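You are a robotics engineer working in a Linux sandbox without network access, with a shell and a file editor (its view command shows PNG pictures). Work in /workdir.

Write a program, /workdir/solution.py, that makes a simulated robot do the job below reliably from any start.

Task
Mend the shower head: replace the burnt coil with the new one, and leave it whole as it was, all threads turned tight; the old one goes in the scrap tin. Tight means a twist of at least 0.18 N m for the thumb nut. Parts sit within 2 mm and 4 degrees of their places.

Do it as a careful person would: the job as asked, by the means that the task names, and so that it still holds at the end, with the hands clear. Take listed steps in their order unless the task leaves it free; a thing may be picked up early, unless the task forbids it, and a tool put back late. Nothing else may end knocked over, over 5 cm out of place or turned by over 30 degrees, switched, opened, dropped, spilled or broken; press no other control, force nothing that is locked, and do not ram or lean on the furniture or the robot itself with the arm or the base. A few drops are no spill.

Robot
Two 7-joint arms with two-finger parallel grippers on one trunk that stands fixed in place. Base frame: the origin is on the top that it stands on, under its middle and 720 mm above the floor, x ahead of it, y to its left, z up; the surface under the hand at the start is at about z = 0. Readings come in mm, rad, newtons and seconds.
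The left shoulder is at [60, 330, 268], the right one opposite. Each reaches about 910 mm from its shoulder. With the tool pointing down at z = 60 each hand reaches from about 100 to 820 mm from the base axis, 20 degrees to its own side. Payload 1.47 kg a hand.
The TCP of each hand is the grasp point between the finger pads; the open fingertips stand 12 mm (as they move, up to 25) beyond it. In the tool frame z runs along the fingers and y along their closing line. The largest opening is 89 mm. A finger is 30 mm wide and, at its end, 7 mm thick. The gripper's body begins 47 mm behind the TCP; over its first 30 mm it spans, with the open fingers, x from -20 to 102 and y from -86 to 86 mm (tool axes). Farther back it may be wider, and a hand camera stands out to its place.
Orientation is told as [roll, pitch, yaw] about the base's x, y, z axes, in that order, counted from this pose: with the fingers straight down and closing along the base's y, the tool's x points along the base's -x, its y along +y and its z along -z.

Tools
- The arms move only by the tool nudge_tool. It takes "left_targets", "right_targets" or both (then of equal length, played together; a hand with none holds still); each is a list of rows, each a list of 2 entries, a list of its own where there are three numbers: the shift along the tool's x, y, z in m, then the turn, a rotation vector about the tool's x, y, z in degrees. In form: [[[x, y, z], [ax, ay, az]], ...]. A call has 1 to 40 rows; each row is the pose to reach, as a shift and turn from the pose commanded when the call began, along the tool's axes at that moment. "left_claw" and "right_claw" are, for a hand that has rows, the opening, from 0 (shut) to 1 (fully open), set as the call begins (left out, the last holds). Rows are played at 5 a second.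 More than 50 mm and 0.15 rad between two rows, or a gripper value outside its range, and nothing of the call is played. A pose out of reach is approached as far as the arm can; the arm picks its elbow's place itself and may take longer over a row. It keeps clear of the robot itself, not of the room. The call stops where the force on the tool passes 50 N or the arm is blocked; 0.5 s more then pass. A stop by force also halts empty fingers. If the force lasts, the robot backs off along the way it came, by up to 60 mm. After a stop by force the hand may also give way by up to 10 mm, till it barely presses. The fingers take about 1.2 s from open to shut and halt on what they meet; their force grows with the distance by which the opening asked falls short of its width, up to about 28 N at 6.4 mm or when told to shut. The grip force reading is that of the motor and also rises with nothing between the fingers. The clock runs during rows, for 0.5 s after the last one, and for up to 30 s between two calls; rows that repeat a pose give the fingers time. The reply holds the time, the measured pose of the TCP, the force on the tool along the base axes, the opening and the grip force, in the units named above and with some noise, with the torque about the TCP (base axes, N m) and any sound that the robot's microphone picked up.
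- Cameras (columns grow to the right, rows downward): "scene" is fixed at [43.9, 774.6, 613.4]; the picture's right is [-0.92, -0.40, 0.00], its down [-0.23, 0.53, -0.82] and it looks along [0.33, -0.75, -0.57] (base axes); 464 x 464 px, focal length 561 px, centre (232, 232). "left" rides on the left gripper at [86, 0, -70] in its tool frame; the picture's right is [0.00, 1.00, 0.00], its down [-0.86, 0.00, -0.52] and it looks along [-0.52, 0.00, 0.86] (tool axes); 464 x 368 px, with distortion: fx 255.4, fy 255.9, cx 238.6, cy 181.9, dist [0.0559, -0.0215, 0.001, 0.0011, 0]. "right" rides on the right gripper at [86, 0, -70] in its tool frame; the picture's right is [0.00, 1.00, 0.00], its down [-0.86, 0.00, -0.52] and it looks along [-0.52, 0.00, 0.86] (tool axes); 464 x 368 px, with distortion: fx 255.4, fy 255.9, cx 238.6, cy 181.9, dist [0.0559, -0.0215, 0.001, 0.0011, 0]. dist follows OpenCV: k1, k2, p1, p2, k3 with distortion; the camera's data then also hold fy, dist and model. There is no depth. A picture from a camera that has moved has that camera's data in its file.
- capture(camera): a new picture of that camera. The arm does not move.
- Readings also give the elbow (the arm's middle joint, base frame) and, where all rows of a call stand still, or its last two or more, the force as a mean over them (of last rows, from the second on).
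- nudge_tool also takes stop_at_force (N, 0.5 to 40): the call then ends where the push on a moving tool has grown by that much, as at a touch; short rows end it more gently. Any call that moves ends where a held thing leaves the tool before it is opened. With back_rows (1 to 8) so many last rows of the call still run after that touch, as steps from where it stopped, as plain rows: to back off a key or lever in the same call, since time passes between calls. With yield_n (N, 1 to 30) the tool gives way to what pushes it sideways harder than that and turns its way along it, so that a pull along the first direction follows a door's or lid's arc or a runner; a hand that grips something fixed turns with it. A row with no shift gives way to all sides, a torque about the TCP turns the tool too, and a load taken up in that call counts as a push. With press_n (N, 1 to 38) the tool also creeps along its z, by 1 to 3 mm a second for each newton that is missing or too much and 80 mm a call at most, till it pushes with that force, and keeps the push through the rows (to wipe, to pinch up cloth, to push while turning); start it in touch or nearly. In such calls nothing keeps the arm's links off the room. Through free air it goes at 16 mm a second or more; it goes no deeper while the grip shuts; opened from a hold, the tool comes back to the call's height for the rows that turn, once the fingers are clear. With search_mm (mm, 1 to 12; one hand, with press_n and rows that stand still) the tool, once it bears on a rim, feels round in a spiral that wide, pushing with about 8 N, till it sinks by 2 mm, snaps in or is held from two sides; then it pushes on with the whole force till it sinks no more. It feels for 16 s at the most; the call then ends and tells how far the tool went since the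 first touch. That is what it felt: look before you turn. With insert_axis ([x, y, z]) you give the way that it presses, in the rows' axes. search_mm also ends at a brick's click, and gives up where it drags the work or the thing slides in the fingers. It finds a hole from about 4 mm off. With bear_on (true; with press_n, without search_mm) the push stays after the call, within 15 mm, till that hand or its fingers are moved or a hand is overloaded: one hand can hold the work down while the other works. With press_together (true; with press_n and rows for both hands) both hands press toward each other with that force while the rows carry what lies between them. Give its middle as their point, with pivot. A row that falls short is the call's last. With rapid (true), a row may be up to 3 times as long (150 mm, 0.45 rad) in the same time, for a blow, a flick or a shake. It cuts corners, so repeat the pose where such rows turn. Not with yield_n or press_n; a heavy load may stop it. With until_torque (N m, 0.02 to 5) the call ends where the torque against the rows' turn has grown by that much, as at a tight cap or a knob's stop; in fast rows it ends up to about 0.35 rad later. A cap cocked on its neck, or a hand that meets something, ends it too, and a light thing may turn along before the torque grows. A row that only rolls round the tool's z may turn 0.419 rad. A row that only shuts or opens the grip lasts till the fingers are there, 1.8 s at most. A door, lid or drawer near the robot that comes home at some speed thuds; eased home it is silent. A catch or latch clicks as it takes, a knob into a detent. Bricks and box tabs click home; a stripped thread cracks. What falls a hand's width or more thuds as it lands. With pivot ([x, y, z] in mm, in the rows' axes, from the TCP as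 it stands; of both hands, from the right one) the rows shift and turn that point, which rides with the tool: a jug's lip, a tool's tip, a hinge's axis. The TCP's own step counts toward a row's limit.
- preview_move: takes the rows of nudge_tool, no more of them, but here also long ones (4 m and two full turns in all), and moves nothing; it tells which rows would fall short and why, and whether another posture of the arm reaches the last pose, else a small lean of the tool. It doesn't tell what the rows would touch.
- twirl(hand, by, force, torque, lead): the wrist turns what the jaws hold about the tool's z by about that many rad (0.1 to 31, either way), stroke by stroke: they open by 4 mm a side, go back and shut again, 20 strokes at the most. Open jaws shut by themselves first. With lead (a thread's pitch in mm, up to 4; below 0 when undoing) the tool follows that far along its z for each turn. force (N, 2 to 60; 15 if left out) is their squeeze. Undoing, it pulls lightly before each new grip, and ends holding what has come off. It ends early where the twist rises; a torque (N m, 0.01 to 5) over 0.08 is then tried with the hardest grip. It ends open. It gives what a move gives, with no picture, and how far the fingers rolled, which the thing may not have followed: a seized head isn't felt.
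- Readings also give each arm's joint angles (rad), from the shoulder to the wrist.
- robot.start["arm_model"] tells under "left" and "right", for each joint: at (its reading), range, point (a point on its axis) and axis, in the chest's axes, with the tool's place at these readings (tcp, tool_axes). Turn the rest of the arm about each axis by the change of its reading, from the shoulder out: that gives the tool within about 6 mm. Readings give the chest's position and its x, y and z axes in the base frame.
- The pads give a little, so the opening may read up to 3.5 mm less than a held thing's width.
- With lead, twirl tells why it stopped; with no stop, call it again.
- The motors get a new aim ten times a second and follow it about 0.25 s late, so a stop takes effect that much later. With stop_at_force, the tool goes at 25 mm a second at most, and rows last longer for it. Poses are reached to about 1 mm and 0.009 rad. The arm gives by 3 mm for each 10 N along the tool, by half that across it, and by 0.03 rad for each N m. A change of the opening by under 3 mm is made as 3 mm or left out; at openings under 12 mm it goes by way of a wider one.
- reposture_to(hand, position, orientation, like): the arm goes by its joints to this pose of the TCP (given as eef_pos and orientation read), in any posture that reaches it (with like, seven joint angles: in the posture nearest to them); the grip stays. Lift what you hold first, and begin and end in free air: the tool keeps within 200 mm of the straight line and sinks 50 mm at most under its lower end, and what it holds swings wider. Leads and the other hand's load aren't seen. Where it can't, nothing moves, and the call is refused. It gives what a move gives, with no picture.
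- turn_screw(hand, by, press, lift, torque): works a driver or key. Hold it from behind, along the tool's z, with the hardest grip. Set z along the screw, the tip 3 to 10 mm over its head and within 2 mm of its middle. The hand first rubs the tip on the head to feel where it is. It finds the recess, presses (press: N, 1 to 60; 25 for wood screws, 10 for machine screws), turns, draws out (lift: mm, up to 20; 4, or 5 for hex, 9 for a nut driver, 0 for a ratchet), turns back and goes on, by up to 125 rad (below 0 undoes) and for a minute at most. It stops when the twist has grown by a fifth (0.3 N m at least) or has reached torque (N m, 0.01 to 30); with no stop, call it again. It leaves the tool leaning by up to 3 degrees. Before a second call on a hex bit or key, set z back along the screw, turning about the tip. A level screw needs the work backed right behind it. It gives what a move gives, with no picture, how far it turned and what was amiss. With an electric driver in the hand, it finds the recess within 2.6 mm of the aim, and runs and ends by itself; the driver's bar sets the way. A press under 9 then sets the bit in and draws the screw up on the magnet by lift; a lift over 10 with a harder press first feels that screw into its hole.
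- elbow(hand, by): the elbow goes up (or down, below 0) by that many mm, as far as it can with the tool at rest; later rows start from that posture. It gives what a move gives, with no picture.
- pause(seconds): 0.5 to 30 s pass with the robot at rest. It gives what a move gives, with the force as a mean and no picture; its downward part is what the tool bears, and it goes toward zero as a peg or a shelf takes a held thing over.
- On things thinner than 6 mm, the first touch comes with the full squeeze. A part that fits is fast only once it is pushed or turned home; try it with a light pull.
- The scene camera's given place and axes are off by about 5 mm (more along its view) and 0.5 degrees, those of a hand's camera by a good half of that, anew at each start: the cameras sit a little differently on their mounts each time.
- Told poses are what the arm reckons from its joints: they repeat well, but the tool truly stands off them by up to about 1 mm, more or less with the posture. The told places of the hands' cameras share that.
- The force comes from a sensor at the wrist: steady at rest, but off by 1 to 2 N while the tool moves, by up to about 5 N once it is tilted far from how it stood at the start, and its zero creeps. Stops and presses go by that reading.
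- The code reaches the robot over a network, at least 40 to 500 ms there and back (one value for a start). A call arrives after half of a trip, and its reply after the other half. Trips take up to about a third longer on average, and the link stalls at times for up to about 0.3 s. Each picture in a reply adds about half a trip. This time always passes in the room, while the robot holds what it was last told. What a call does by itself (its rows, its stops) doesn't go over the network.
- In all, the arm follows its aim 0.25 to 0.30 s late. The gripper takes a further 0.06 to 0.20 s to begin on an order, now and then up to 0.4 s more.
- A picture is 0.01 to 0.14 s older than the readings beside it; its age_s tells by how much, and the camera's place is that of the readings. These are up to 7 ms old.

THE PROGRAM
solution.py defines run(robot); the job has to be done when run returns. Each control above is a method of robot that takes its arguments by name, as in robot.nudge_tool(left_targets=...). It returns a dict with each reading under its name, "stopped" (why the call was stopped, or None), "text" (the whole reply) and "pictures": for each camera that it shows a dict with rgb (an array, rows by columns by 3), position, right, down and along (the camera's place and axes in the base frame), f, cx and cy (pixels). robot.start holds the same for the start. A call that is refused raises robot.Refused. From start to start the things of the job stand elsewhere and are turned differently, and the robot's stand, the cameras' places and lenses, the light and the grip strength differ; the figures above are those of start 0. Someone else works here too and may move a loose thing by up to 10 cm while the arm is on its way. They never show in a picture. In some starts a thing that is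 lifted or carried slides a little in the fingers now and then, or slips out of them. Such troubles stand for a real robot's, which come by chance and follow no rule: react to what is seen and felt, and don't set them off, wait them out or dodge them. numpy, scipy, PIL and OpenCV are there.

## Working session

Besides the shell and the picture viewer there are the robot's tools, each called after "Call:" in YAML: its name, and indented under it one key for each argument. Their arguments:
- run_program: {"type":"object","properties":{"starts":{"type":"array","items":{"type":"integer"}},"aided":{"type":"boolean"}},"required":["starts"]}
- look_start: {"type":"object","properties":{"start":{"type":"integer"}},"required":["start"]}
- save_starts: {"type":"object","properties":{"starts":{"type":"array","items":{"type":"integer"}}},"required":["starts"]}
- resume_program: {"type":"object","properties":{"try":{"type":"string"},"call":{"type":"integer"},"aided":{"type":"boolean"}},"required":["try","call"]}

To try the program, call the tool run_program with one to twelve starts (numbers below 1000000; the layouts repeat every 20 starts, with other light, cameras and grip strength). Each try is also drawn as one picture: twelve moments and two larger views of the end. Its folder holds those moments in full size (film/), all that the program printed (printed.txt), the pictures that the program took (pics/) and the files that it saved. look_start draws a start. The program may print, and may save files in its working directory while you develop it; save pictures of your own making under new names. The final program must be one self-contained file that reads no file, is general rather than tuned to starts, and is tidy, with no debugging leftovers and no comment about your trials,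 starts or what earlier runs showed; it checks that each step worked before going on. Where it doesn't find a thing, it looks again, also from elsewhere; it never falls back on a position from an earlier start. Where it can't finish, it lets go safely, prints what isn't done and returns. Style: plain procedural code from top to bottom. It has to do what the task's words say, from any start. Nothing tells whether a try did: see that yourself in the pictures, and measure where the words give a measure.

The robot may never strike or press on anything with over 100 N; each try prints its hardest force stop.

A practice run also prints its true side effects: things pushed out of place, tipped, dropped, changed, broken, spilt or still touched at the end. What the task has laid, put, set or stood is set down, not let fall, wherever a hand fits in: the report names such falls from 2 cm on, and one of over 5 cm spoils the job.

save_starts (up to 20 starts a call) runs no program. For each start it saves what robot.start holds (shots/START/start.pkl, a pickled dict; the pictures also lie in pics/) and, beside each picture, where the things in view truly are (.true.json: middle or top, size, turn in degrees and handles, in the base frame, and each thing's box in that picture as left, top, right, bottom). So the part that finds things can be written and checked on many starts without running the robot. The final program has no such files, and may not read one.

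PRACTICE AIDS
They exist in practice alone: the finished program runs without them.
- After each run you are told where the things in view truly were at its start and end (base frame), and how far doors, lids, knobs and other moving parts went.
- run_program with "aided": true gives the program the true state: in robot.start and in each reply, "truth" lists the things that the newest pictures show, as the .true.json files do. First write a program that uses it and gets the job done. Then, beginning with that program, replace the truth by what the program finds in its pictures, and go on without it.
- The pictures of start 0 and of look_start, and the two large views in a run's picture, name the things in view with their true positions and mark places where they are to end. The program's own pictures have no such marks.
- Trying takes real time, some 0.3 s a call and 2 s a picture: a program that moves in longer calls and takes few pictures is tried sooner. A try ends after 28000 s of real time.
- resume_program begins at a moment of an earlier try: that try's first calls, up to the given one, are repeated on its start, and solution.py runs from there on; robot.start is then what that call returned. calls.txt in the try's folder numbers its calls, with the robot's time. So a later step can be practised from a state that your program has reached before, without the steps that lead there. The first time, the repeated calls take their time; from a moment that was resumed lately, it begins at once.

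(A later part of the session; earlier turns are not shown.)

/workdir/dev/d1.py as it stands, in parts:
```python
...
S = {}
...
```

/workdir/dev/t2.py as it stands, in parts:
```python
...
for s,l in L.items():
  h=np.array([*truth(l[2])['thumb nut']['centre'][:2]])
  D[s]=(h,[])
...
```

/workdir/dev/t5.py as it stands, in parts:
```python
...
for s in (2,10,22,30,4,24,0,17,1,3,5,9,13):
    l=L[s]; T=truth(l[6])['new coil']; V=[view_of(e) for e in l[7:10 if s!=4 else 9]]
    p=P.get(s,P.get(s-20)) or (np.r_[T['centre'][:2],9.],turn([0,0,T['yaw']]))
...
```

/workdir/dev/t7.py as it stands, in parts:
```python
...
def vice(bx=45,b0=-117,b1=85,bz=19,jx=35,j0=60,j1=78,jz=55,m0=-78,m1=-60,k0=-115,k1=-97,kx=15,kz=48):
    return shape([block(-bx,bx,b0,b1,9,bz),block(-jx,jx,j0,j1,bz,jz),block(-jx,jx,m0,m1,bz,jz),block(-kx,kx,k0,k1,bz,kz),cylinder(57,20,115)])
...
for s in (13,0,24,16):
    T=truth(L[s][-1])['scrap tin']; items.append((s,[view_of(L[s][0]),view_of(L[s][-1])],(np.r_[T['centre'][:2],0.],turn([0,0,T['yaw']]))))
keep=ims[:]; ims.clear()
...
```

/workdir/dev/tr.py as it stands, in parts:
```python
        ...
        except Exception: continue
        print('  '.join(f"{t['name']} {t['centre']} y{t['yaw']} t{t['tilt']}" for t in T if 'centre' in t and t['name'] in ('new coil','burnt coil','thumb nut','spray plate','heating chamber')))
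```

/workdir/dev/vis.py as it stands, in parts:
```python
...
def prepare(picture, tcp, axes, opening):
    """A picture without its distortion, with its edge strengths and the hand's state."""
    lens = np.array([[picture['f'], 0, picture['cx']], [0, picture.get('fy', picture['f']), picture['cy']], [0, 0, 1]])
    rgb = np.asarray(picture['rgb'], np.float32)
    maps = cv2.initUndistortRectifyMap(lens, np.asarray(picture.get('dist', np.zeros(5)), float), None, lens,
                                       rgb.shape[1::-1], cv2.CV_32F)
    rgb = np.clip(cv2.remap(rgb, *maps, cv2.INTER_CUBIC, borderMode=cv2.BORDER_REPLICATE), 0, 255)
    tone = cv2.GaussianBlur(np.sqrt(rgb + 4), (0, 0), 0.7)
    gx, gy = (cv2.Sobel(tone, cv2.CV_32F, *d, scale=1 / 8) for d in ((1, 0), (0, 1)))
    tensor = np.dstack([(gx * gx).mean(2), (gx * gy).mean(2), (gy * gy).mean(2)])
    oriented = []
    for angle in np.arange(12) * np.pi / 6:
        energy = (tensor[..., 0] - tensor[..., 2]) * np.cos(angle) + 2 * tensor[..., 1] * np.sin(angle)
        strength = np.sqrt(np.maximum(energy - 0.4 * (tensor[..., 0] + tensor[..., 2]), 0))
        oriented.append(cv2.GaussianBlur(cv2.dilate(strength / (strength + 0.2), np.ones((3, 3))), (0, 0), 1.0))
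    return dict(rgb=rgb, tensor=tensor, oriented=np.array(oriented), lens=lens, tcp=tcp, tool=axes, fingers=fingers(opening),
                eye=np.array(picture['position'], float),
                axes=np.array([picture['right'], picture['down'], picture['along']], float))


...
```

View /workdir/pics/m1.png

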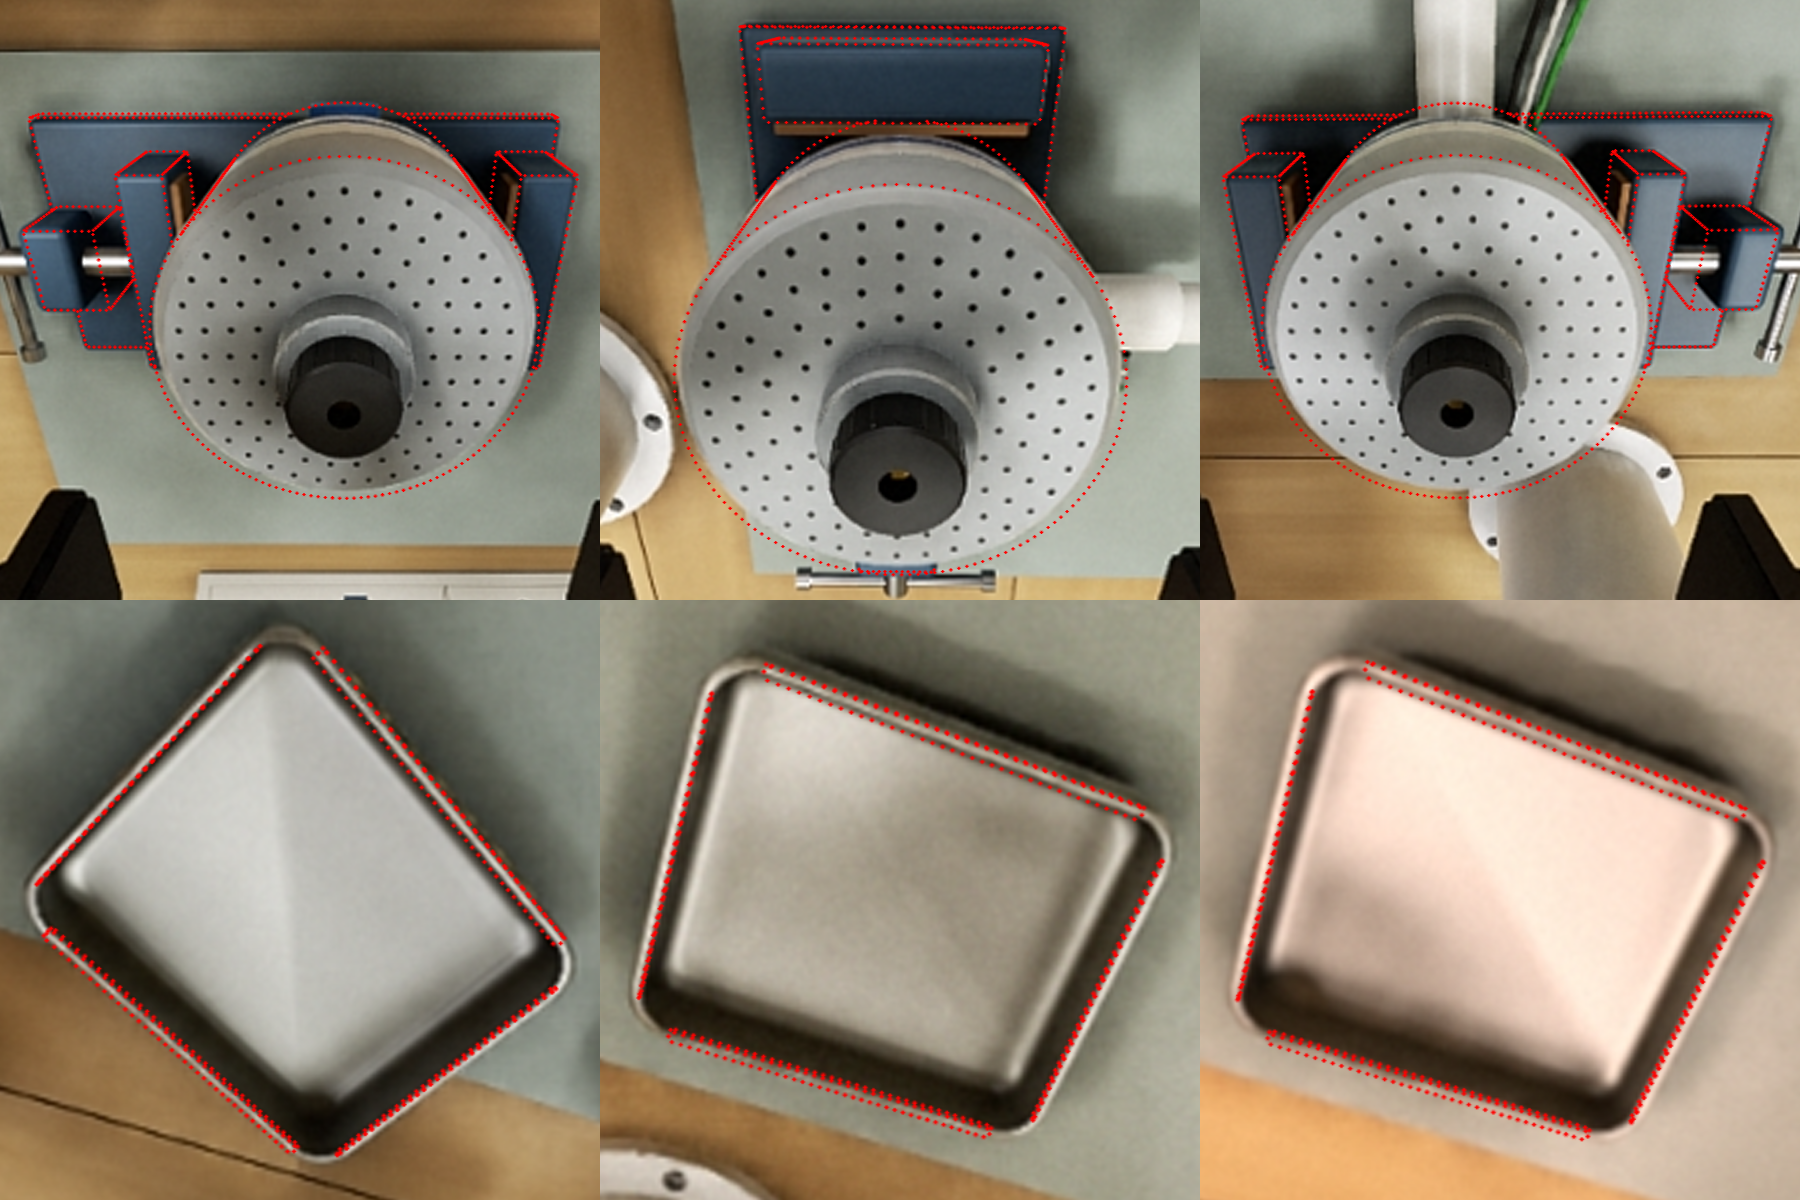

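```bash
cd /workdir/dev && cp vis.py vis_old.py && cat > p1_see.py <<'E'
"""Replaces the burnt coil of an electric shower head that is held in a vice.

The right hand does the work and its camera does the looking: each thing is found by fitting
the edges of its shape to the pictures. Lengths are in mm and angles in degrees. A pose is a
4 x 4 matrix in the base frame; a part's origin is the middle of its underside.
"""
import cv2
import numpy as np
from numpy.linalg import inv, norm
from scipy.spatial.transform import Rotation

UP = np.array([0., 0., 1.])
BOARD_TOP, TIN_FLOOR, STUD_TIP = 9.0, 13.0, 138.0
NUT, PLATE, CHAMBER = 'thumb nut', 'spray plate', 'heating chamber'
BURNT, NEW, TIN, VICE = 'burnt coil', 'new coil', 'scrap tin', 'vice'

state = {}             # the robot, its last readings and what the hand holds
poses = {}             # where each thing was last seen or put
mount = np.zeros(6)    # shift and turn of the hand camera from its told place


class Failed(Exception):
    """A step could not be done."""


# ---------------------------------------------------------------- shapes

def turn(x=0.0, y=0.0, z=0.0):
    """The pose that turns by a rotation vector."""
    pose = np.eye(4)
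    pose[:3, :3] = Rotation.from_rotvec([x, y, z], degrees=True).as_matrix()
    return pose


def shift(x=0.0, y=0.0, z=0.0):
    pose = np.eye(4)
    pose[:3, 3] = x, y, z
    return pose


def carry(pose, points):
    return points @ pose[:3, :3].T + pose[:3, 3]


def tilt(pose):
    return np.degrees(np.arccos(np.clip(pose[2, 2], -1, 1)))


def heading(pose):
    """The turn about the vertical that is left when a pose is set upright."""
    return np.degrees(np.arctan2(pose[1, 0] - pose[0, 1], pose[0, 0] + pose[1, 1]))


def prism(corners, z0, z1, taper=1.0):
    """A convex solid: its face planes, its corners, and its edges cut into short pieces.

    A piece is a row of: middle, direction, the normals of its two faces, whether it is sharp.
    """
    n = len(corners)
    low, high = np.c_[corners, np.full(n, z0)], np.c_[corners * taper, np.full(n, z1)]
    sides = np.cross(np.roll(low, -1, 0) - low, high - low)
    sides /= norm(sides, axis=1, keepdims=True)
    pieces = []
    for i in range(n):
        for a, b, other, sharp in ((low[i - 1], low[i], -UP, True), (high[i - 1], high[i], UP, True),
                                   (low[i], high[i], sides[i], n == 4)):
            cuts = max(1, round(norm(b - a) / 2.5))
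            pieces += [[*(a + (b - a) * (k + 0.5) / cuts), *((b - a) / cuts), *sides[i - 1], *other, sharp]
                       for k in range(cuts)]
    planes = np.vstack([np.c_[sides, np.sum(sides * low, 1)], [0, 0, 1, z1], [0, 0, -1, -z0]])
    return dict(planes=planes, corners=np.vstack([low, high]), edges=np.array(pieces))


def cylinder(radius, z0, z1, top_radius=None, x=0.0, y=0.0):
    n = int(np.clip(radius * 2.5, 10, 60))
    angles = np.arange(n) * 2 * np.pi / n
    ring = np.c_[np.cos(angles), np.sin(angles)] * radius / np.cos(np.pi / n)
    return prism(ring + [x, y], z0, z1, (top_radius or radius) / radius)


def block(x0, x1, y0, y1, z0, z1):
    return prism(np.array([[x0, y0], [x1, y0], [x1, y1], [x0, y1]], float), z0, z1)


def rim(solid, facing=1):
    """The edge of a hole in a level face that looks up (1) or down (-1): the solid's top edge."""
    edges = solid['edges'][solid['edges'][:, 11] == 1].copy()
    edges[:, 6:9] = edges[:, 9:12] = facing * UP
    return edges


def hole(radius, z, facing=1, x=0.0):
    return rim(cylinder(radius, z - 1, z, x=x), facing)


def shape(solids, marks=(), bulk=(), **facts):
    """A model. Its solids and marks show edges; its bulk only takes up room."""
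    whole = [*solids, *bulk]
    corners = np.vstack([solid['corners'] for solid in whole])
    return dict(solids=whole, corners=corners, middle=UP * corners[:, 2].max() / 2,
                edges=np.vstack([solid['edges'] for solid in solids] + list(marks)), **facts)


def build_models():
    """seat: height of a mounted part; entry: where the stud meets it; hold: the TCP's height on it."""
    coil = dict(solids=[block(-18, 18, -10, 10, 0, 8), cylinder(16.2, 8, 32), cylinder(17.1, 32, 36)],
                marks=[hole(4.2, 36), hole(4.2, 0, -1), hole(2.1, 0, -1, 12), hole(2.1, 0, -1, -12)],
                seat=69.0, entry=0.0, hold=39.5, width=34.4, keyed=True)
    return {
        NUT: shape([cylinder(14.7, 0, 15.4)], [hole(4.1, 15.4), hole(4.1, 0, -1)],
                   seat=129.0, entry=0.0, hold=27.5, width=30.0, tone='dark'),
        PLATE: shape([cylinder(58, 0, 33.3, 56.8), cylinder(56.8, 33.3, 37.6, 53), cylinder(20, 37.6, 51)],
                     [hole(4.4, 51)], rings=np.array([26.45, 33.86, 41.28, 48.69]), face=37.6,
                     seat=77.9, entry=34.0, hold=63.5, width=40.0, tone='light'),
        CHAMBER: shape([cylinder(27, 0, 49.2), cylinder(27, 49.2, 52, 25.9)], [hole(4.5, 52), hole(24, 0, -1)],
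                       seat=59.0, entry=49.0, hold=53.0, width=54.0, tone='blue'),
        BURNT: shape(**coil, tone='dark'),
        NEW: shape(**coil, tone='light'),
        TIN: shape([], [rim(block(-57.3, 57.3, -47, 47, 0, 28))], [block(-60, 60, -50, 50, 0, 27.9)], keyed=True),
        VICE: shape([block(-51.5, 51.5, -124, 83.5, 9, 19), block(-39, 39, 62, 80.5, 19, 58),
                     block(-39, 39, -79.5, -62, 19, 58), block(-16, 16, -122, -103, 19, 51)],
                    bulk=[cylinder(58, 19, 81), cylinder(4, 81, STUD_TIP), block(0, 108, -42, 15, 9, 62),
                          block(-48, 48, -147, -122, 9, 45)]),
    }


MODELS = build_models()
BOARD = block(-75, 195, -165, 505, 0, BOARD_TOP)      # in the vice's frame
LEAFLET = block(222, 420, -400, 800, 0, 270)          # in the vice's frame
STANDS = [cylinder(62, 0, 125), cylinder(62, 0, 20, x=60, y=330), cylinder(62, 0, 20, x=60, y=-330)]


# ---------------------------------------------------------------- pictures

def fingertip(opening):
    """How far the fingertips stand beyond the TCP."""
    return np.interp(opening, [30, 50, 70, 89], [25, 23, 18.5, 12])


def prepare(picture, tool, opening):
    """A view: the picture without its distortion, its edge strengths, and where the fingers are."""
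    lens = np.array([[picture['f'], 0, picture['cx']], [0, picture['fy'], picture['cy']], [0, 0, 1]])
    rgb = np.asarray(picture['rgb'], np.float32)
    maps = cv2.initUndistortRectifyMap(lens, np.asarray(picture['dist'], float), None, lens,
                                       rgb.shape[1::-1], cv2.CV_32F)
    rgb = np.clip(cv2.remap(rgb, *maps, cv2.INTER_CUBIC, borderMode=cv2.BORDER_REPLICATE), 0, 255)
    tone = cv2.GaussianBlur(np.sqrt(rgb + 4), (0, 0), 0.7)
    gx, gy = (cv2.Sobel(tone, cv2.CV_32F, *order, scale=1 / 8) for order in ((1, 0), (0, 1)))
    xx, xy, yy = (gx * gx).mean(2), (gx * gy).mean(2), (gy * gy).mean(2)
    oriented = []
    for angle in np.arange(12) * np.pi / 6:
        energy = (xx - yy) * np.cos(angle) + 2 * xy * np.sin(angle) - 0.4 * (xx + yy)
        strength = np.sqrt(np.maximum(energy, 0))
        oriented.append(cv2.GaussianBlur(cv2.dilate(strength / (strength + 0.2), np.ones((3, 3))), (0, 0), 1.0))
    fingers = [block(-16, 16, *sorted((side * opening / 2, side * (opening / 2 + 14))), -60, fingertip(opening) + 1)
               for side in (-1, 1)]
    return dict(rgb=rgb, tensor=np.dstack([xx, xy, yy]), oriented=np.array(oriented), dots=dark_dots(rgb),
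                lens=lens, camera=camera_pose(picture), tool=tool, fingers=fingers)


def camera_pose(picture):
    pose = shift(*picture['position'])
    pose[:3, :3] = np.transpose([picture['right'], picture['down'], picture['along']])
    return pose


def dark_dots(rgb):
    """Pixel positions of small dark spots, such as the nozzles."""
    hollows = cv2.morphologyEx(np.sqrt(rgb.mean(2) + 4), cv2.MORPH_BLACKHAT, np.ones((7, 7)))
    depth = cv2.GaussianBlur(hollows, (0, 0), 0.9)
    peaks = (depth >= cv2.dilate(depth, np.ones((7, 7)))) & (depth > 0.7)
    row, col = np.array(np.nonzero(peaks[1:-1, 1:-1])) + 1
    found = []
    for index, down, right in ((col, 0, 1), (row, 1, 0)):
        before, middle, after = (depth[row + k * down, col + k * right] for k in (-1, 0, 1))
        found.append(index + (before - after) / (before - 2 * middle + after - 1e-6) / 2)
    return np.transpose(found)


def true_camera(view, error=None):
    error = mount if error is None else error
    return view['camera'] @ shift(*error[:3]) @ turn(*error[3:])


def project(view, points, error=None):
    local = carry(inv(true_camera(view, error)), points)
    return local[..., :2] / np.maximum(local[..., 2:], 1) * np.diag(view['lens'])[:2] + view['lens'][:2, 2]


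def sample(image, pixels):
    pixels = pixels.astype(np.float32)
    return cv2.remap(image, pixels[..., 0], pixels[..., 1], cv2.INTER_LINEAR, borderMode=cv2.BORDER_REPLICATE)


def hidden(points, eye, solids):
    """Which points are screened from the eye by any of the solids."""
    result = np.zeros(len(points), bool)
    for solid in solids:
        normals, offsets = solid['planes'][:, :3], solid['planes'][:, 3]
        slope = (eye - points) @ normals.T + 1e-9
        crossing = (offsets - 0.15 - points @ normals.T) / slope
        result |= np.where(slope < 0, crossing, 0).max(1).clip(0) < np.where(slope > 0, crossing, 1).min(1)
    return result


def in_picture(view, model, pose, points, directions):
    """Of edge pieces of a model those in sight: mask, pixels, pixel normals and lengths in pixels."""
    eye = true_camera(view)[:3, 3]
    to_tool = inv(view['tool'])
    pixels = project(view, carry(pose, points))
    along = project(view, carry(pose, points + directions)) - pixels
    length = norm(along, axis=1) + 1e-6
    seen = np.all((pixels > 3) & (pixels < np.array(view['rgb'].shape[1::-1]) - 4), 1)
    seen &= ~hidden(points, carry(inv(pose), eye), model['solids'])
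    seen &= ~hidden(carry(to_tool @ pose, points), carry(to_tool, eye), view['fingers'])
    return seen, pixels[seen], (along[:, ::-1] * [1, -1] / length[:, None])[seen], length[seen]


def outline(view, model, pose):
    """The edges that a model at this pose shows: its points, their pixels, normals and lengths."""
    edges = model['edges']
    sight = carry(inv(pose), true_camera(view)[:3, 3]) - edges[:, :3]
    first, second = np.sum(sight * edges[:, 6:9], 1) > 0, np.sum(sight * edges[:, 9:12], 1) > 0
    edges = edges[(first != second) | (first & (edges[:, 12] > 0))]
    seen, *rest = in_picture(view, model, pose, edges[:, :3], edges[:, 3:6])
    return (edges[seen, :3], *rest)


def edge_matches(view, model, pose, reach):
    """Rows of: model point, its pixel normal, length, distance to the picture's edge, its clearness."""
    points, pixels, normals, length = outline(view, model, pose)
    if not len(points):
        return np.zeros((0, 8))
    steps = np.arange(-reach - 0.5, reach + 0.51, 0.5)
    xx, xy, yy = np.moveaxis(sample(view['tensor'], pixels[:, None] + steps[:, None] * normals[:, None]), 2, 0)
    nx, ny = normals[:, :1], normals[:, 1:]
    across = xx * nx * nx + 2 * xy * nx * ny + yy * ny * ny
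    strength = np.sqrt(np.maximum(3 * across - 2 * (xx + yy), 0))
    left, middle, right = strength[:, :-2], strength[:, 1:-1], strength[:, 2:]
    clear = middle / (middle + 0.2) * (middle >= left) * (middle > right)
    best = np.arange(len(points)), np.argmax(clear / (1 + (steps[1:-1] / reach) ** 2), 1)
    fine = (left - right)[best] / np.minimum((left - 2 * middle + right)[best], -1e-6) / 4
    return np.c_[points, normals, length, steps[1:-1][best[1]] + np.clip(fine, -0.5, 0.5), clear[best]]


def dot_matches(view, model, pose):
    """Like edge_matches, for the rings of nozzles on the plate's face."""
    camera = inv(pose) @ true_camera(view)
    rays = np.c_[view['dots'], np.ones(len(view['dots']))] @ inv(view['lens']).T @ camera[:3, :3].T
    spots = (camera[:3, 3] + rays * (model['face'] - camera[2, 3]) / rays[:, 2:])[:, :2]
    radius = norm(spots, axis=1)
    ring = model['rings'][np.abs(radius[:, None] - model['rings']).argmin(1)]
    near = np.abs(radius - ring) < 3.5
    outward = spots[near] / radius[near, None]
    points = np.c_[outward * ring[near, None], np.full(len(outward), model['face'])]
    seen, pixels, normals, _ = in_picture(view, model, pose, points, np.c_[outward[:, ::-1] * [-1, 1], 0 * ring[near]])
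    offsets = np.sum((view['dots'][near][seen] - pixels) * normals, 1)
    return np.c_[points[seen], normals, np.full(len(offsets), 12), offsets, np.ones(len(offsets))]


def matches(view, model, pose, reach):
    found = edge_matches(view, model, pose, reach)
    return np.vstack([found, dot_matches(view, model, pose)]) if 'rings' in model else found


def agreement(views, model, pose):
    """How well the views bear out a pose, from 0 to 1."""
    length, offsets, clear = np.vstack([matches(view, model, pose, 2) for view in views])[:, 5:].T
    return np.sum(length * clear * np.exp(-(offsets / 1.3) ** 2)) / max(length.sum(), 60)


def refine(views, model, pose, spread, axes=np.eye(3), calibrate=False):
    """Fits a pose to the views, and with calibrate the camera's mount as well.

    spread tells how far the pose may be off along and about the given axes.
    """
    pivot = shift(*carry(pose, model['middle']))
    pivot[:3, :3] = axes
    rest = inv(pivot) @ pose
    spread = np.r_[spread, [2, 2, 4, 0.25, 0.25, 0.25] if calibrate else []] + 1e-3
    values = np.r_[np.zeros(6), mount]
    free = len(spread)
    for reach in (5, 4, 3, 2, 2, 1.5, 1.5):
        matrix, pull = np.diag(spread ** -2.0), -values[:free] / spread ** 2
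        trials = values + np.vstack([np.zeros(12), np.eye(12)[:free] * 0.01])
        moved = [pivot @ shift(*trial[:3]) @ turn(*trial[3:6]) @ rest for trial in trials]
        for view in views:
            found = matches(view, model, moved[0], reach)
            length, offsets, clear = found[:, 5:].T
            pixels = np.array([project(view, carry(p, found[:, :3]), trial[6:]) for p, trial in zip(moved, trials)])
            slopes = np.sum((pixels[1:] - pixels[0]) * found[:, 3:5], 2) / 0.01
            weight = length * clear ** 2 / (1 + (2 * offsets / reach) ** 2) ** 2 / reach / 2
            matrix += slopes * weight @ slopes.T
            pull += slopes @ (weight * offsets)
        values[:free] += np.linalg.solve(matrix, pull)
        mount[:] = values[6:]
    return pivot @ shift(*values[:3]) @ turn(*values[3:6]) @ rest


def grid(span, step, levels=(0,)):
    steps = np.arange(-span, span + step / 2, step)
    return np.array([[x, y, z] for x in steps for y in steps for z in levels], float)


def best_shift(views, model, pose, shifts):
    """The shift of a pose that brings its outline onto most edges: its score and the shifted pose."""
    found, total = np.zeros(len(shifts)), 40.0
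    for view in views:
        points, _, normals, length = outline(view, model, pose)
        some = slice(None, None, 1 + len(points) // 90)
        pixels = np.rint(project(view, carry(pose, points[some]) + shifts[:, None])).astype(int)
        facing = np.rint(np.arctan2(normals[some, 1], normals[some, 0]) * 12 / np.pi).astype(int) % 12
        rows, cols = view['rgb'].shape[:2]
        strength = view['oriented'][facing, pixels[..., 1].clip(0, rows - 1), pixels[..., 0].clip(0, cols - 1)]
        found += strength @ length[some] * some.step
        total += length[some].sum() * some.step
    return found.max() / total, shift(*shifts[found.argmax()]) @ pose


def covered(view, solids, pose):
    """The pixels that these solids cover."""
    mask = np.zeros(view['rgb'].shape[:2], np.uint8)
    for solid in solids:
        pixels = project(view, carry(pose, solid['corners'])).clip(-2000, 2000)
        cv2.fillConvexPoly(mask, cv2.convexHull(np.rint(pixels).astype(np.int32)), 1)
    return mask


def right_tone(views, model, pose):
    """Whether a thing at this pose has the part's colour."""
    if 'tone' not in model:
        return True
    colours = []
    for view in views:
        inside = covered(view, model['solids'], pose) > covered(view, view['fingers'], view['tool'])
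        colours.append(view['rgb'][inside] / np.percentile(view['rgb'], 70, axis=(0, 1)))
    colours = np.vstack(colours)
    if len(colours) < 20:
        return False
    if np.median(colours[:, 2] - 2 * colours[:, 0]) > 0:
        return model['tone'] == 'blue'
    return model['tone'] == ('light' if np.percentile(colours.mean(1), 85) > 0.72 else 'dark')


# ---------------------------------------------------------------- finding things in views

def resting_poses(name, coarse):
    """The ways in which a thing can stand, lean or lie, each with its middle over the origin."""
    model = MODELS[name]
    spins = range(0, 180, 15) if model.get('keyed') else [0]
    if name == TIN:
        ways = [turn(z=spin) for spin in range(0, 180, 10)]
    elif coarse:
        ways = [turn(z=spin) for spin in spins[::4]]
        ways += [turn(z=way) @ turn(y=90) @ turn(z=90) for way in range(0, 360, 30)]
    else:
        ways = [turn(x=flip) @ turn(z=spin) for flip in (0, 180) for spin in spins]
        ways += [turn(z=way) @ turn(y=20) @ turn(z=spin) for way in range(0, 360, 45) for spin in spins[::2]]
        ways += [turn(z=way) @ turn(y=90) @ turn(z=spin) for way in range(0, 360, 15)
                 for spin in ([62, 90, 118] if model.get('keyed') else [0])]
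    if name == PLATE:
        ways = [way for way in ways if abs(way[2, 2]) > 0.5]
    return [shift(*-carry(way, model['middle'])[:2], -carry(way, model['corners'])[:, 2].min()) @ way for way in ways]


def scan(views, model, ways, tiles):
    """The best fit on each 90 mm tile, best first."""
    found = [max((best_shift(views, model, tile @ way, grid(45, 3.75)) for way in ways), key=lambda fit: fit[0])
             for tile in tiles]
    return [pose for _, pose in sorted(found, key=lambda fit: -fit[0])]


def without_known(view, name):
    """The view with the edges of the other known things blanked."""
    mask = covered(view, STANDS, np.eye(4)) | covered(view, [LEAFLET], poses[VICE])
    for other, pose in poses.items():
        if other != name:
            mask |= covered(view, MODELS[other]['solids'], pose)
    return dict(view, oriented=view['oriented'] * (1 - cv2.dilate(mask, np.ones((3, 3), np.uint8))))


def likely_places(views, name):
    """Where on and around the board a loose thing may be, best first."""
    tiles = [poses[VICE] @ shift(x, y, BOARD_TOP / 2) for x in range(-200, 200, 90) for y in range(-210, 560, 90)]
    views = [without_known(view, name) for view in views]
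    places = []
    for pose in scan(views, MODELS[name], resting_poses(name, True), tiles):
        place = carry(pose, MODELS[name]['middle'])
        if right_tone(views, MODELS[name], pose) and all(norm(place - other) > 30 for other in places):
            places.append(place)
    return places


def stands(pose):
    return tilt(pose) < 0.1


def fit_near(views, name, place):
    """The pose of a loose thing that lies near a place, in whatever way."""
    model = MODELS[name]
    shifts = grid(15, 2.5, (0, BOARD_TOP))
    fits = sorted((best_shift(views, model, shift(*place[:2]) @ way, shifts) for way in resting_poses(name, False)),
                  key=lambda fit: -fit[0])
    fits = [refine(views, model, pose, [3, 3, 3, 8, 8, 10]) for _, pose in fits[:8]]
    pose = max(fits, key=lambda fit: agreement(views, model, fit) + 0.02 * fit[2, 2])
    level = min((0, BOARD_TOP), key=lambda z: abs(z - pose[2, 3]))
    if tilt(pose) < 7 and abs(pose[2, 3] - level) < 3.5:
        pose = refine(views, model, shift(*pose[:2, 3], level) @ turn(z=heading(pose)), [3, 3, 0, 0, 0, 10])
    return pose


def follow(views, name, pose):
    """Corrects a pose that is nearly known. None if the last view doesn't show the thing there."""
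    model = MODELS[name]
    pose = best_shift(views[-1:], model, pose, grid(6, 1.5))[1]
    spin = 5 if model.get('keyed') else 0
    if stands(pose):
        pose = refine(views, model, pose, [3, 3, 0, 0, 0, spin])
    else:
        pose = refine(views, model, pose, [3, 3, 1, 2, 2, 3])
    return pose if agreement(views[-1:], model, pose) > 0.36 else None


def closed_head():
    """The plate with the nut on it, as one model."""
    plate = MODELS[PLATE]
    low = MODELS[NUT]['seat'] - plate['seat']
    return shape([*plate['solids'], cylinder(14.7, low, low + 15.4)], [hole(4.1, low + 15.4)],
                 rings=plate['rings'], face=plate['face'])


def likely_heads(views):
    tiles = [shift(x, y, MODELS[PLATE]['seat']) for x in range(150, 520, 90) for y in range(-360, 361, 90)]
    return scan(views, closed_head(), [np.eye(4)], tiles)


def calibrate_on_head(views, pose):
    """Measures the head's axis and the camera's mount from views taken all round it."""
    head = closed_head()
    mount[:] = 0
    matrix, seen = [], []
    for view in views:
        rough = best_shift([view], head, pose, grid(21, 1.5, (-6, 0, 6)))[1]
        seen.append(refine([view], head, rough, [4, 4, 6, 0, 0, 0])[:3, 3] - pose[:3, 3])
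        matrix.append(np.c_[np.eye(3)[:, :2], -view['camera'][:3, :3]])
    solution = np.linalg.lstsq(np.vstack(matrix), np.concatenate(seen), rcond=None)[0]
    mount[:3] = solution[2:]
    pose = refine(views, head, shift(*solution[:2]) @ pose, [3, 3, 0, 0, 0, 0], calibrate=True)
    return pose if min(agreement([view], head, pose) for view in views) > 0.42 else None


def fit_turn(views, model, pose, span):
    """Finds how a thing of known place is turned about the vertical."""
    fits = [best_shift(views, model, pose @ turn(z=spin), grid(0, 1)) for spin in range(0, span, 3)]
    return refine(views, model, max(fits, key=lambda fit: fit[0])[1], [0.3, 0.3, 0, 0, 0, 5])
E
cat > data.py <<'E'
import pickle, glob, numpy as np, cv2, json, time
import p1_see as S
np.set_printoptions(precision=2,suppress=True,linewidth=170)
def logs():
    out={}
    for f in sorted(glob.glob('/workdir/runs/01[12]_start*/log.pkl')):
        s=int(f.split('start')[1].split('/')[0]); out[s]=pickle.load(open(f,'rb'))
    return dict(sorted(out.items()))
def truth(e):
    return {t['name']:t for t in e['truth'] if 'centre' in t}
def sheet(ims,out,cols,scale=1.0,labels=None):
    o=[]
    for i,im in enumerate(ims):
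        im=np.ascontiguousarray(im)
        if im.ndim==2: im=np.dstack([im]*3)
        im=np.clip(im,0,255).astype(np.uint8)
        if scale!=1: im=cv2.resize(im,None,fx=scale,fy=scale,interpolation=cv2.INTER_CUBIC)
        im=im.copy()
        if labels: cv2.putText(im,str(labels[i]),(3,13),0,0.45,(255,0,0),1)
        o.append(im)
    h=max(i.shape[0] for i in o); w=max(i.shape[1] for i in o)
    o=[cv2.copyMakeBorder(i,0,h-i.shape[0],0,w-i.shape[1],0) for i in o]
    while len(o)%cols: o.append(np.zeros_like(o[0]))
    cv2.imwrite(out,np.vstack([np.hstack(o[i:i+cols]) for i in range(0,len(o),cols)])[...,::-1])
def view_of(e):
    T=np.eye(4); T[:3,:3]=e['pose'][3]; T[:3,3]=e['pose'][0]
    return S.prepare(e['pic'],T,e['opening'])
def view_png(f, opening=89):
    j=json.load(open(f[:-4]+'.json')); j['rgb']=cv2.imread(f)[...,::-1]
    A=np.array([j['right'],j['down'],j['along']])
    C=np.array([[0,1,0],[-0.8572,0,-0.515],[-0.515,0,0.8572]])
    u,_,v=np.linalg.svd(A.T@C); T=np.eye(4); T[:3,:3]=u@v
    T[:3,3]=np.array(j['position'])-T[:3,:3]@[86,0,-70]
    return S.prepare(j,T,opening)
def overlay(view, items, size=300):
    px=[S.outline(view,m,p)[1] for m,p in items]
    allp=np.vstack(px)
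    centre=(allp.min(0)+allp.max(0))/2 if len(allp) else np.array([232,184.])
    half=np.ptp(allp,axis=0).max()/2+14 if len(allp) else 180; scale=size/half/2
    M=np.array([[scale,0,-(centre[0]-half)*scale],[0,scale,-(centre[1]-half)*scale]],float)
    im=np.clip(cv2.warpAffine(view['rgb'],M,(size,size),flags=cv2.INTER_CUBIC),0,255).astype(np.uint8)
    for p,c in zip(px,[(255,0,0),(0,255,0),(0,255,255),(255,0,255)]*3):
        for q in p@M[:,:2].T+M[:,2]: cv2.circle(im,(int(q[0]*16),int(q[1]*16)),14,c,-1,cv2.LINE_AA,4)
    return im
E
cat > t8.py <<'E'
from data import *
from p1_see import *
import sys
L=logs(); cal=pickle.load(open('cal.pkl','rb'))
for s in list(L)[int(sys.argv[1])::2]:
    l=L[s]; V=[view_of(e) for e in l]; mount[:]=0; poses.clear(); t0=time.time()
    hs=likely_heads(V[:2]); t1=time.time()
    p=calibrate_on_head(V[2:6],hs[0]); t2=time.time()
    poses[PLATE]=p; poses[NUT]=shift(*p[:2,3],129)
    poses[VICE]=fit_turn(V[2:6],MODELS[VICE],shift(*p[:2,3]),360); t3=time.time()
    print(s,'head0',hs[0][:2,3]-cal[s][0],'fine',p[:2,3]-cal[s][0],'dm',mount-cal[s][1],'agr',round(min(agreement([v],closed_head(),p) for v in V[2:6]),2),'vice',round(heading(poses[VICE]),1),round(agreement(V[2:6],MODELS[VICE],poses[VICE]),2))
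    for name,ks,tk in ((TIN,[10],10),(NEW,[7,8],6)):
        T=truth(l[tk])[name]; pl=likely_places(V[:2],name); W=[V[k] for k in ks]
        q=fit_near(W,name,pl[0]); poses[name]=q
        q2=follow(W+[V[9]],name,q) if name==NEW else q
        print('   ',name,'rough',(pl[0]-T['centre'])[:2],'fit',carry(q,MODELS[name]['middle'])-T['centre'],'yaw',round((np.degrees(np.arctan2(q[1,0],q[0,0]))-T['yaw']+90)%180-90,1),'tilt',round(tilt(q),1),T['tilt'],'agr',round(agreement(W,MODELS[name],q),2),right_tone(W,MODELS[name],q),'follow',None if q2 is None else round(agreement([V[9]],MODELS[name],q2),2))
    print('    t',np.diff([t0,t1,t2,t3,time.time()]))
E
export OMP_NUM_THREADS=1 OPENBLAS_NUM_THREADS=1; (python3 t8.py 0 > o0.txt 2>&1 & python3 t8.py 1 > o1.txt 2>&1; wait); cat o0.txt o1.txt | cut -c1-190
```

```text
0 head0 [0.07 1.03] fine [-0.03  0.01] dm [ 0.1  -0.16  0.05 -0.06 -0.03 -0.02] agr 0.65 vice 0.1 0.44
    scrap tin rough [0.66 3.8 ] fit [ 2.51  0.14 -0.05] yaw 0.0 tilt 0.0 0 agr 0.6 True follow 0.0
    new coil rough [-1.51  3.05] fit [-0.07  0.06  0.  ] yaw 0.2 tilt 0.0 0 agr 0.62 True follow 0.71
    t [0.36 0.26 0.88 7.36]
2 head0 [0.65 3.09] fine [-0.03  0.01] dm [-0.03 -0.11  0.07 -0.04  0.01  0.03] agr 0.63 vice -0.3 0.43
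    scrap tin rough [-1.4  -0.26] fit [ 0.2  -1.15 -0.05] yaw -0.6 tilt 0.0 0 agr 0.64 True follow 0.0
    new coil rough [-2.48  2.15] fit [ 0.21 -0.91  0.85] yaw -0.3 tilt 89.1 90 agr 0.65 True follow 0.69
    t [0.34 0.31 0.96 7.91]
4 head0 [-4.72 -4.48] fine [-0.03  0.01] dm [-0.01 -0.12  0.04 -0.04 -0.   -0.  ] agr 0.63 vice 0.3 0.41
    scrap tin rough [-1.04 -0.42] fit [-1.3  -0.63 -0.05] yaw 0.3 tilt 0.0 0 agr 0.7 True follow 0.0
    new coil rough [-7.24 -2.85] fit [-0.32 -0.61  1.05] yaw -0.9 tilt 20.2 21 agr 0.63 True follow None
    t [0.33 0.24 0.84 7.87]
7 head0 [ 0.57 -0.78] fine [-0.02  0.01] dm [-0.01 -0.15  0.06 -0.05  0.    0.02] agr 0.64 vice 0.4 0.43
    scrap tin rough [-2.57 -0.2 ] fit [-1.49 -0.57 -0.05] yaw 0.8 tilt 0.0 0 agr 0.69 True follow 0.0
    new coil rough [-3.1  -2.19] fit [-0.75 -0.76  0.  ] yaw 2.4 tilt 0.0 0 agr 0.56 True follow 0.6
    t [0.33 0.26 0.88 7.32]
10 head0 [-3.9   0.47] fine [-0.02  0.01] dm [-0.08 -0.2   0.05 -0.07  0.02  0.01] agr 0.63 vice 0.2 0.48
    scrap tin rough [-4.09 -0.37] fit [-1.74 -1.04 -0.05] yaw 0.5 tilt 0.0 0 agr 0.77 True follow 0.29
    new coil rough [-2.96 -4.  ] fit [-1.25 -0.94  0.97] yaw -0.0 tilt 89.1 90 agr 0.68 True follow 0.71
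    t [0.3  0.24 0.84 7.72]
13 head0 [3.16 1.41] fine [-0.07  0.  ] dm [ 0.08 -0.01  0.04 -0.02 -0.02 -0.02] agr 0.63 vice 0.3 0.45
    scrap tin rough [ 0.32 -0.32] fit [ 0.65  1.45 -0.05] yaw -0.0 tilt 0.0 0 agr 0.76 True follow 0.41
    new coil rough [-1.22 -1.32] fit [ 0.08  0.12 -0.  ] yaw 0.1 tilt 0.0 0 agr 0.61 True follow 0.65
    t [0.33 0.25 0.85 7.62]
17 head0 [4.16 2.54] fine [-0.01  0.  ] dm [ 0.04 -0.15  0.04 -0.05 -0.01 -0.02] agr 0.63 vice -0.2 0.45
    scrap tin rough [2.04 4.15] fit [ 1.19 -1.16 -0.05] yaw -0.4 tilt 0.0 0 agr 0.7 True follow 0.81
    new coil rough [-0.76  4.15] fit [ 0.83 -0.53  0.  ] yaw -0.5 tilt 0.0 0 agr 0.63 True follow 0.62
    t [0.32 0.24 0.86 7.11]
24 head0 [-4.26  2.25] fine [-0.02  0.01] dm [ 0.11 -0.15  0.07 -0.05 -0.03 -0.01] agr 0.61 vice 0.1 0.4
    scrap tin rough [-0.46  0.14] fit [-1.86 -0.85 -0.05] yaw 0.3 tilt 0.0 0 agr 0.6 True follow 0.0
    new coil rough [-7.37  1.69] fit [-1.03 -0.21  0.9 ] yaw -1.3 tilt 19.9 21 agr 0.59 True follow 0.62
    t [0.35 0.26 0.9  8.22]
1 head0 [-2.96  6.12] fine [-0.    0.01] dm [ 0.11 -0.1   0.07 -0.03 -0.03 -0.01] agr 0.6 vice 0.0 0.36
    scrap tin rough [-3.82 -0.04] fit [-3.91 -4.14 -9.05] yaw -0.3 tilt 0.0 0 agr 0.62 True follow 0.0
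    new coil rough [-3.46  2.46] fit [-0.77 -0.8   0.  ] yaw -0.7 tilt 0.0 0 agr 0.58 True follow 0.54
    t [0.34 0.26 0.86 7.26]
3 head0 [0.79 1.73] fine [-0.03  0.  ] dm [-0.1  -0.07  0.06 -0.02  0.02  0.02] agr 0.61 vice 0.1 0.37
    scrap tin rough [-0.45  0.32] fit [-1.56 -1.31 -3.74] yaw 0.2 tilt 1.1 0 agr 0.77 True follow 0.0
    new coil rough [-0.69  0.82] fit [-0.86  0.41  0.  ] yaw -0.2 tilt 0.0 0 agr 0.56 True follow 0.48
    t [0.34 0.26 0.89 7.47]
5 head0 [0.04 2.81] fine [-0.02  0.02] dm [ 0.11 -0.15  0.05 -0.05 -0.03  0.01] agr 0.64 vice 0.2 0.45
    scrap tin rough [-0.06  0.08] fit [-1.01 -0.49 -0.05] yaw 0.5 tilt 0.0 0 agr 0.71 True follow 0.0
    new coil rough [-0.75 -0.17] fit [-0.2 -0.4  0. ] yaw -0.4 tilt 0.0 0 agr 0.62 True follow 0.68
    t [0.31 0.24 0.85 7.17]
9 head0 [ 0.24 -1.35] fine [-0.01  0.01] dm [ 0.04 -0.04  0.08 -0.01 -0.01  0.02] agr 0.59 vice 0.4 0.39
    scrap tin rough [-1.91 -0.39] fit [2.63 2.31 3.82] yaw 0.0 tilt 1.4 0 agr 0.76 True follow 0.0
    new coil rough [-3.39 -1.64] fit [-0.39  0.02  0.  ] yaw 0.1 tilt 0.0 0 agr 0.53 True follow 0.53
    t [0.32 0.25 0.86 7.26]
12 head0 [0.07 0.95] fine [-0.03  0.  ] dm [-0.03 -0.08  0.08 -0.03  0.01  0.01] agr 0.63 vice 0.4 0.44
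    scrap tin rough [-0.35 -0.02] fit [ 0.16  0.43 -0.05] yaw 1.3 tilt 0.0 0 agr 0.56 True follow 0.09
    new coil rough [-2.74  0.73] fit [-0.32  0.09  0.  ] yaw -0.9 tilt 0.0 0 agr 0.59 True follow None
    t [0.31 0.24 0.83 7.1 ]
16 head0 [-4.41 -1.36] fine [-0.05  0.01] dm [ 0.04 -0.08  0.06 -0.03 -0.02  0.02] agr 0.61 vice 0.2 0.37
    scrap tin rough [ 2.25 -0.44] fit [-2.36  0.53 -0.05] yaw -0.0 tilt 0.0 0 agr 0.7 True follow 0.17
    new coil rough [0.24 3.06] fit [0.01 0.21 0.  ] yaw 1.4 tilt 0.0 0 agr 0.55 True follow 0.57
    t [0.31 0.24 0.84 6.88]
22 head0 [-3.76 -1.02] fine [-0.06  0.01] dm [-0.11 -0.12  0.11 -0.04  0.03  0.02] agr 0.59 vice 0.3 0.39
    scrap tin rough [-0.88 -3.6 ] fit [-2.46 -0.47 -3.66] yaw 0.5 tilt 0.9 0 agr 0.77 True follow 0.0
    new coil rough [ 0.09 -2.  ] fit [0.22 0.23 1.33] yaw 0.0 tilt 89.4 90 agr 0.62 True follow 0.65
    t [0.32 0.23 0.85 7.54]
30 head0 [-1.02 -0.36] fine [-0.03 -0.01] dm [-0.06 -0.1   0.08 -0.04  0.01  0.02] agr 0.62 vice 0.1 0.43
    scrap tin rough [-2.31  0.27] fit [-2.25  0.28 -0.05] yaw 0.4 tilt 0.0 0 agr 0.73 True follow 0.16
    new coil rough [-1.36  0.58] fit [-1.28  0.15  0.98] yaw -0.2 tilt 89.3 90 agr 0.69 True follow 0.67
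    t [0.34 0.25 0.87 8.27]
```

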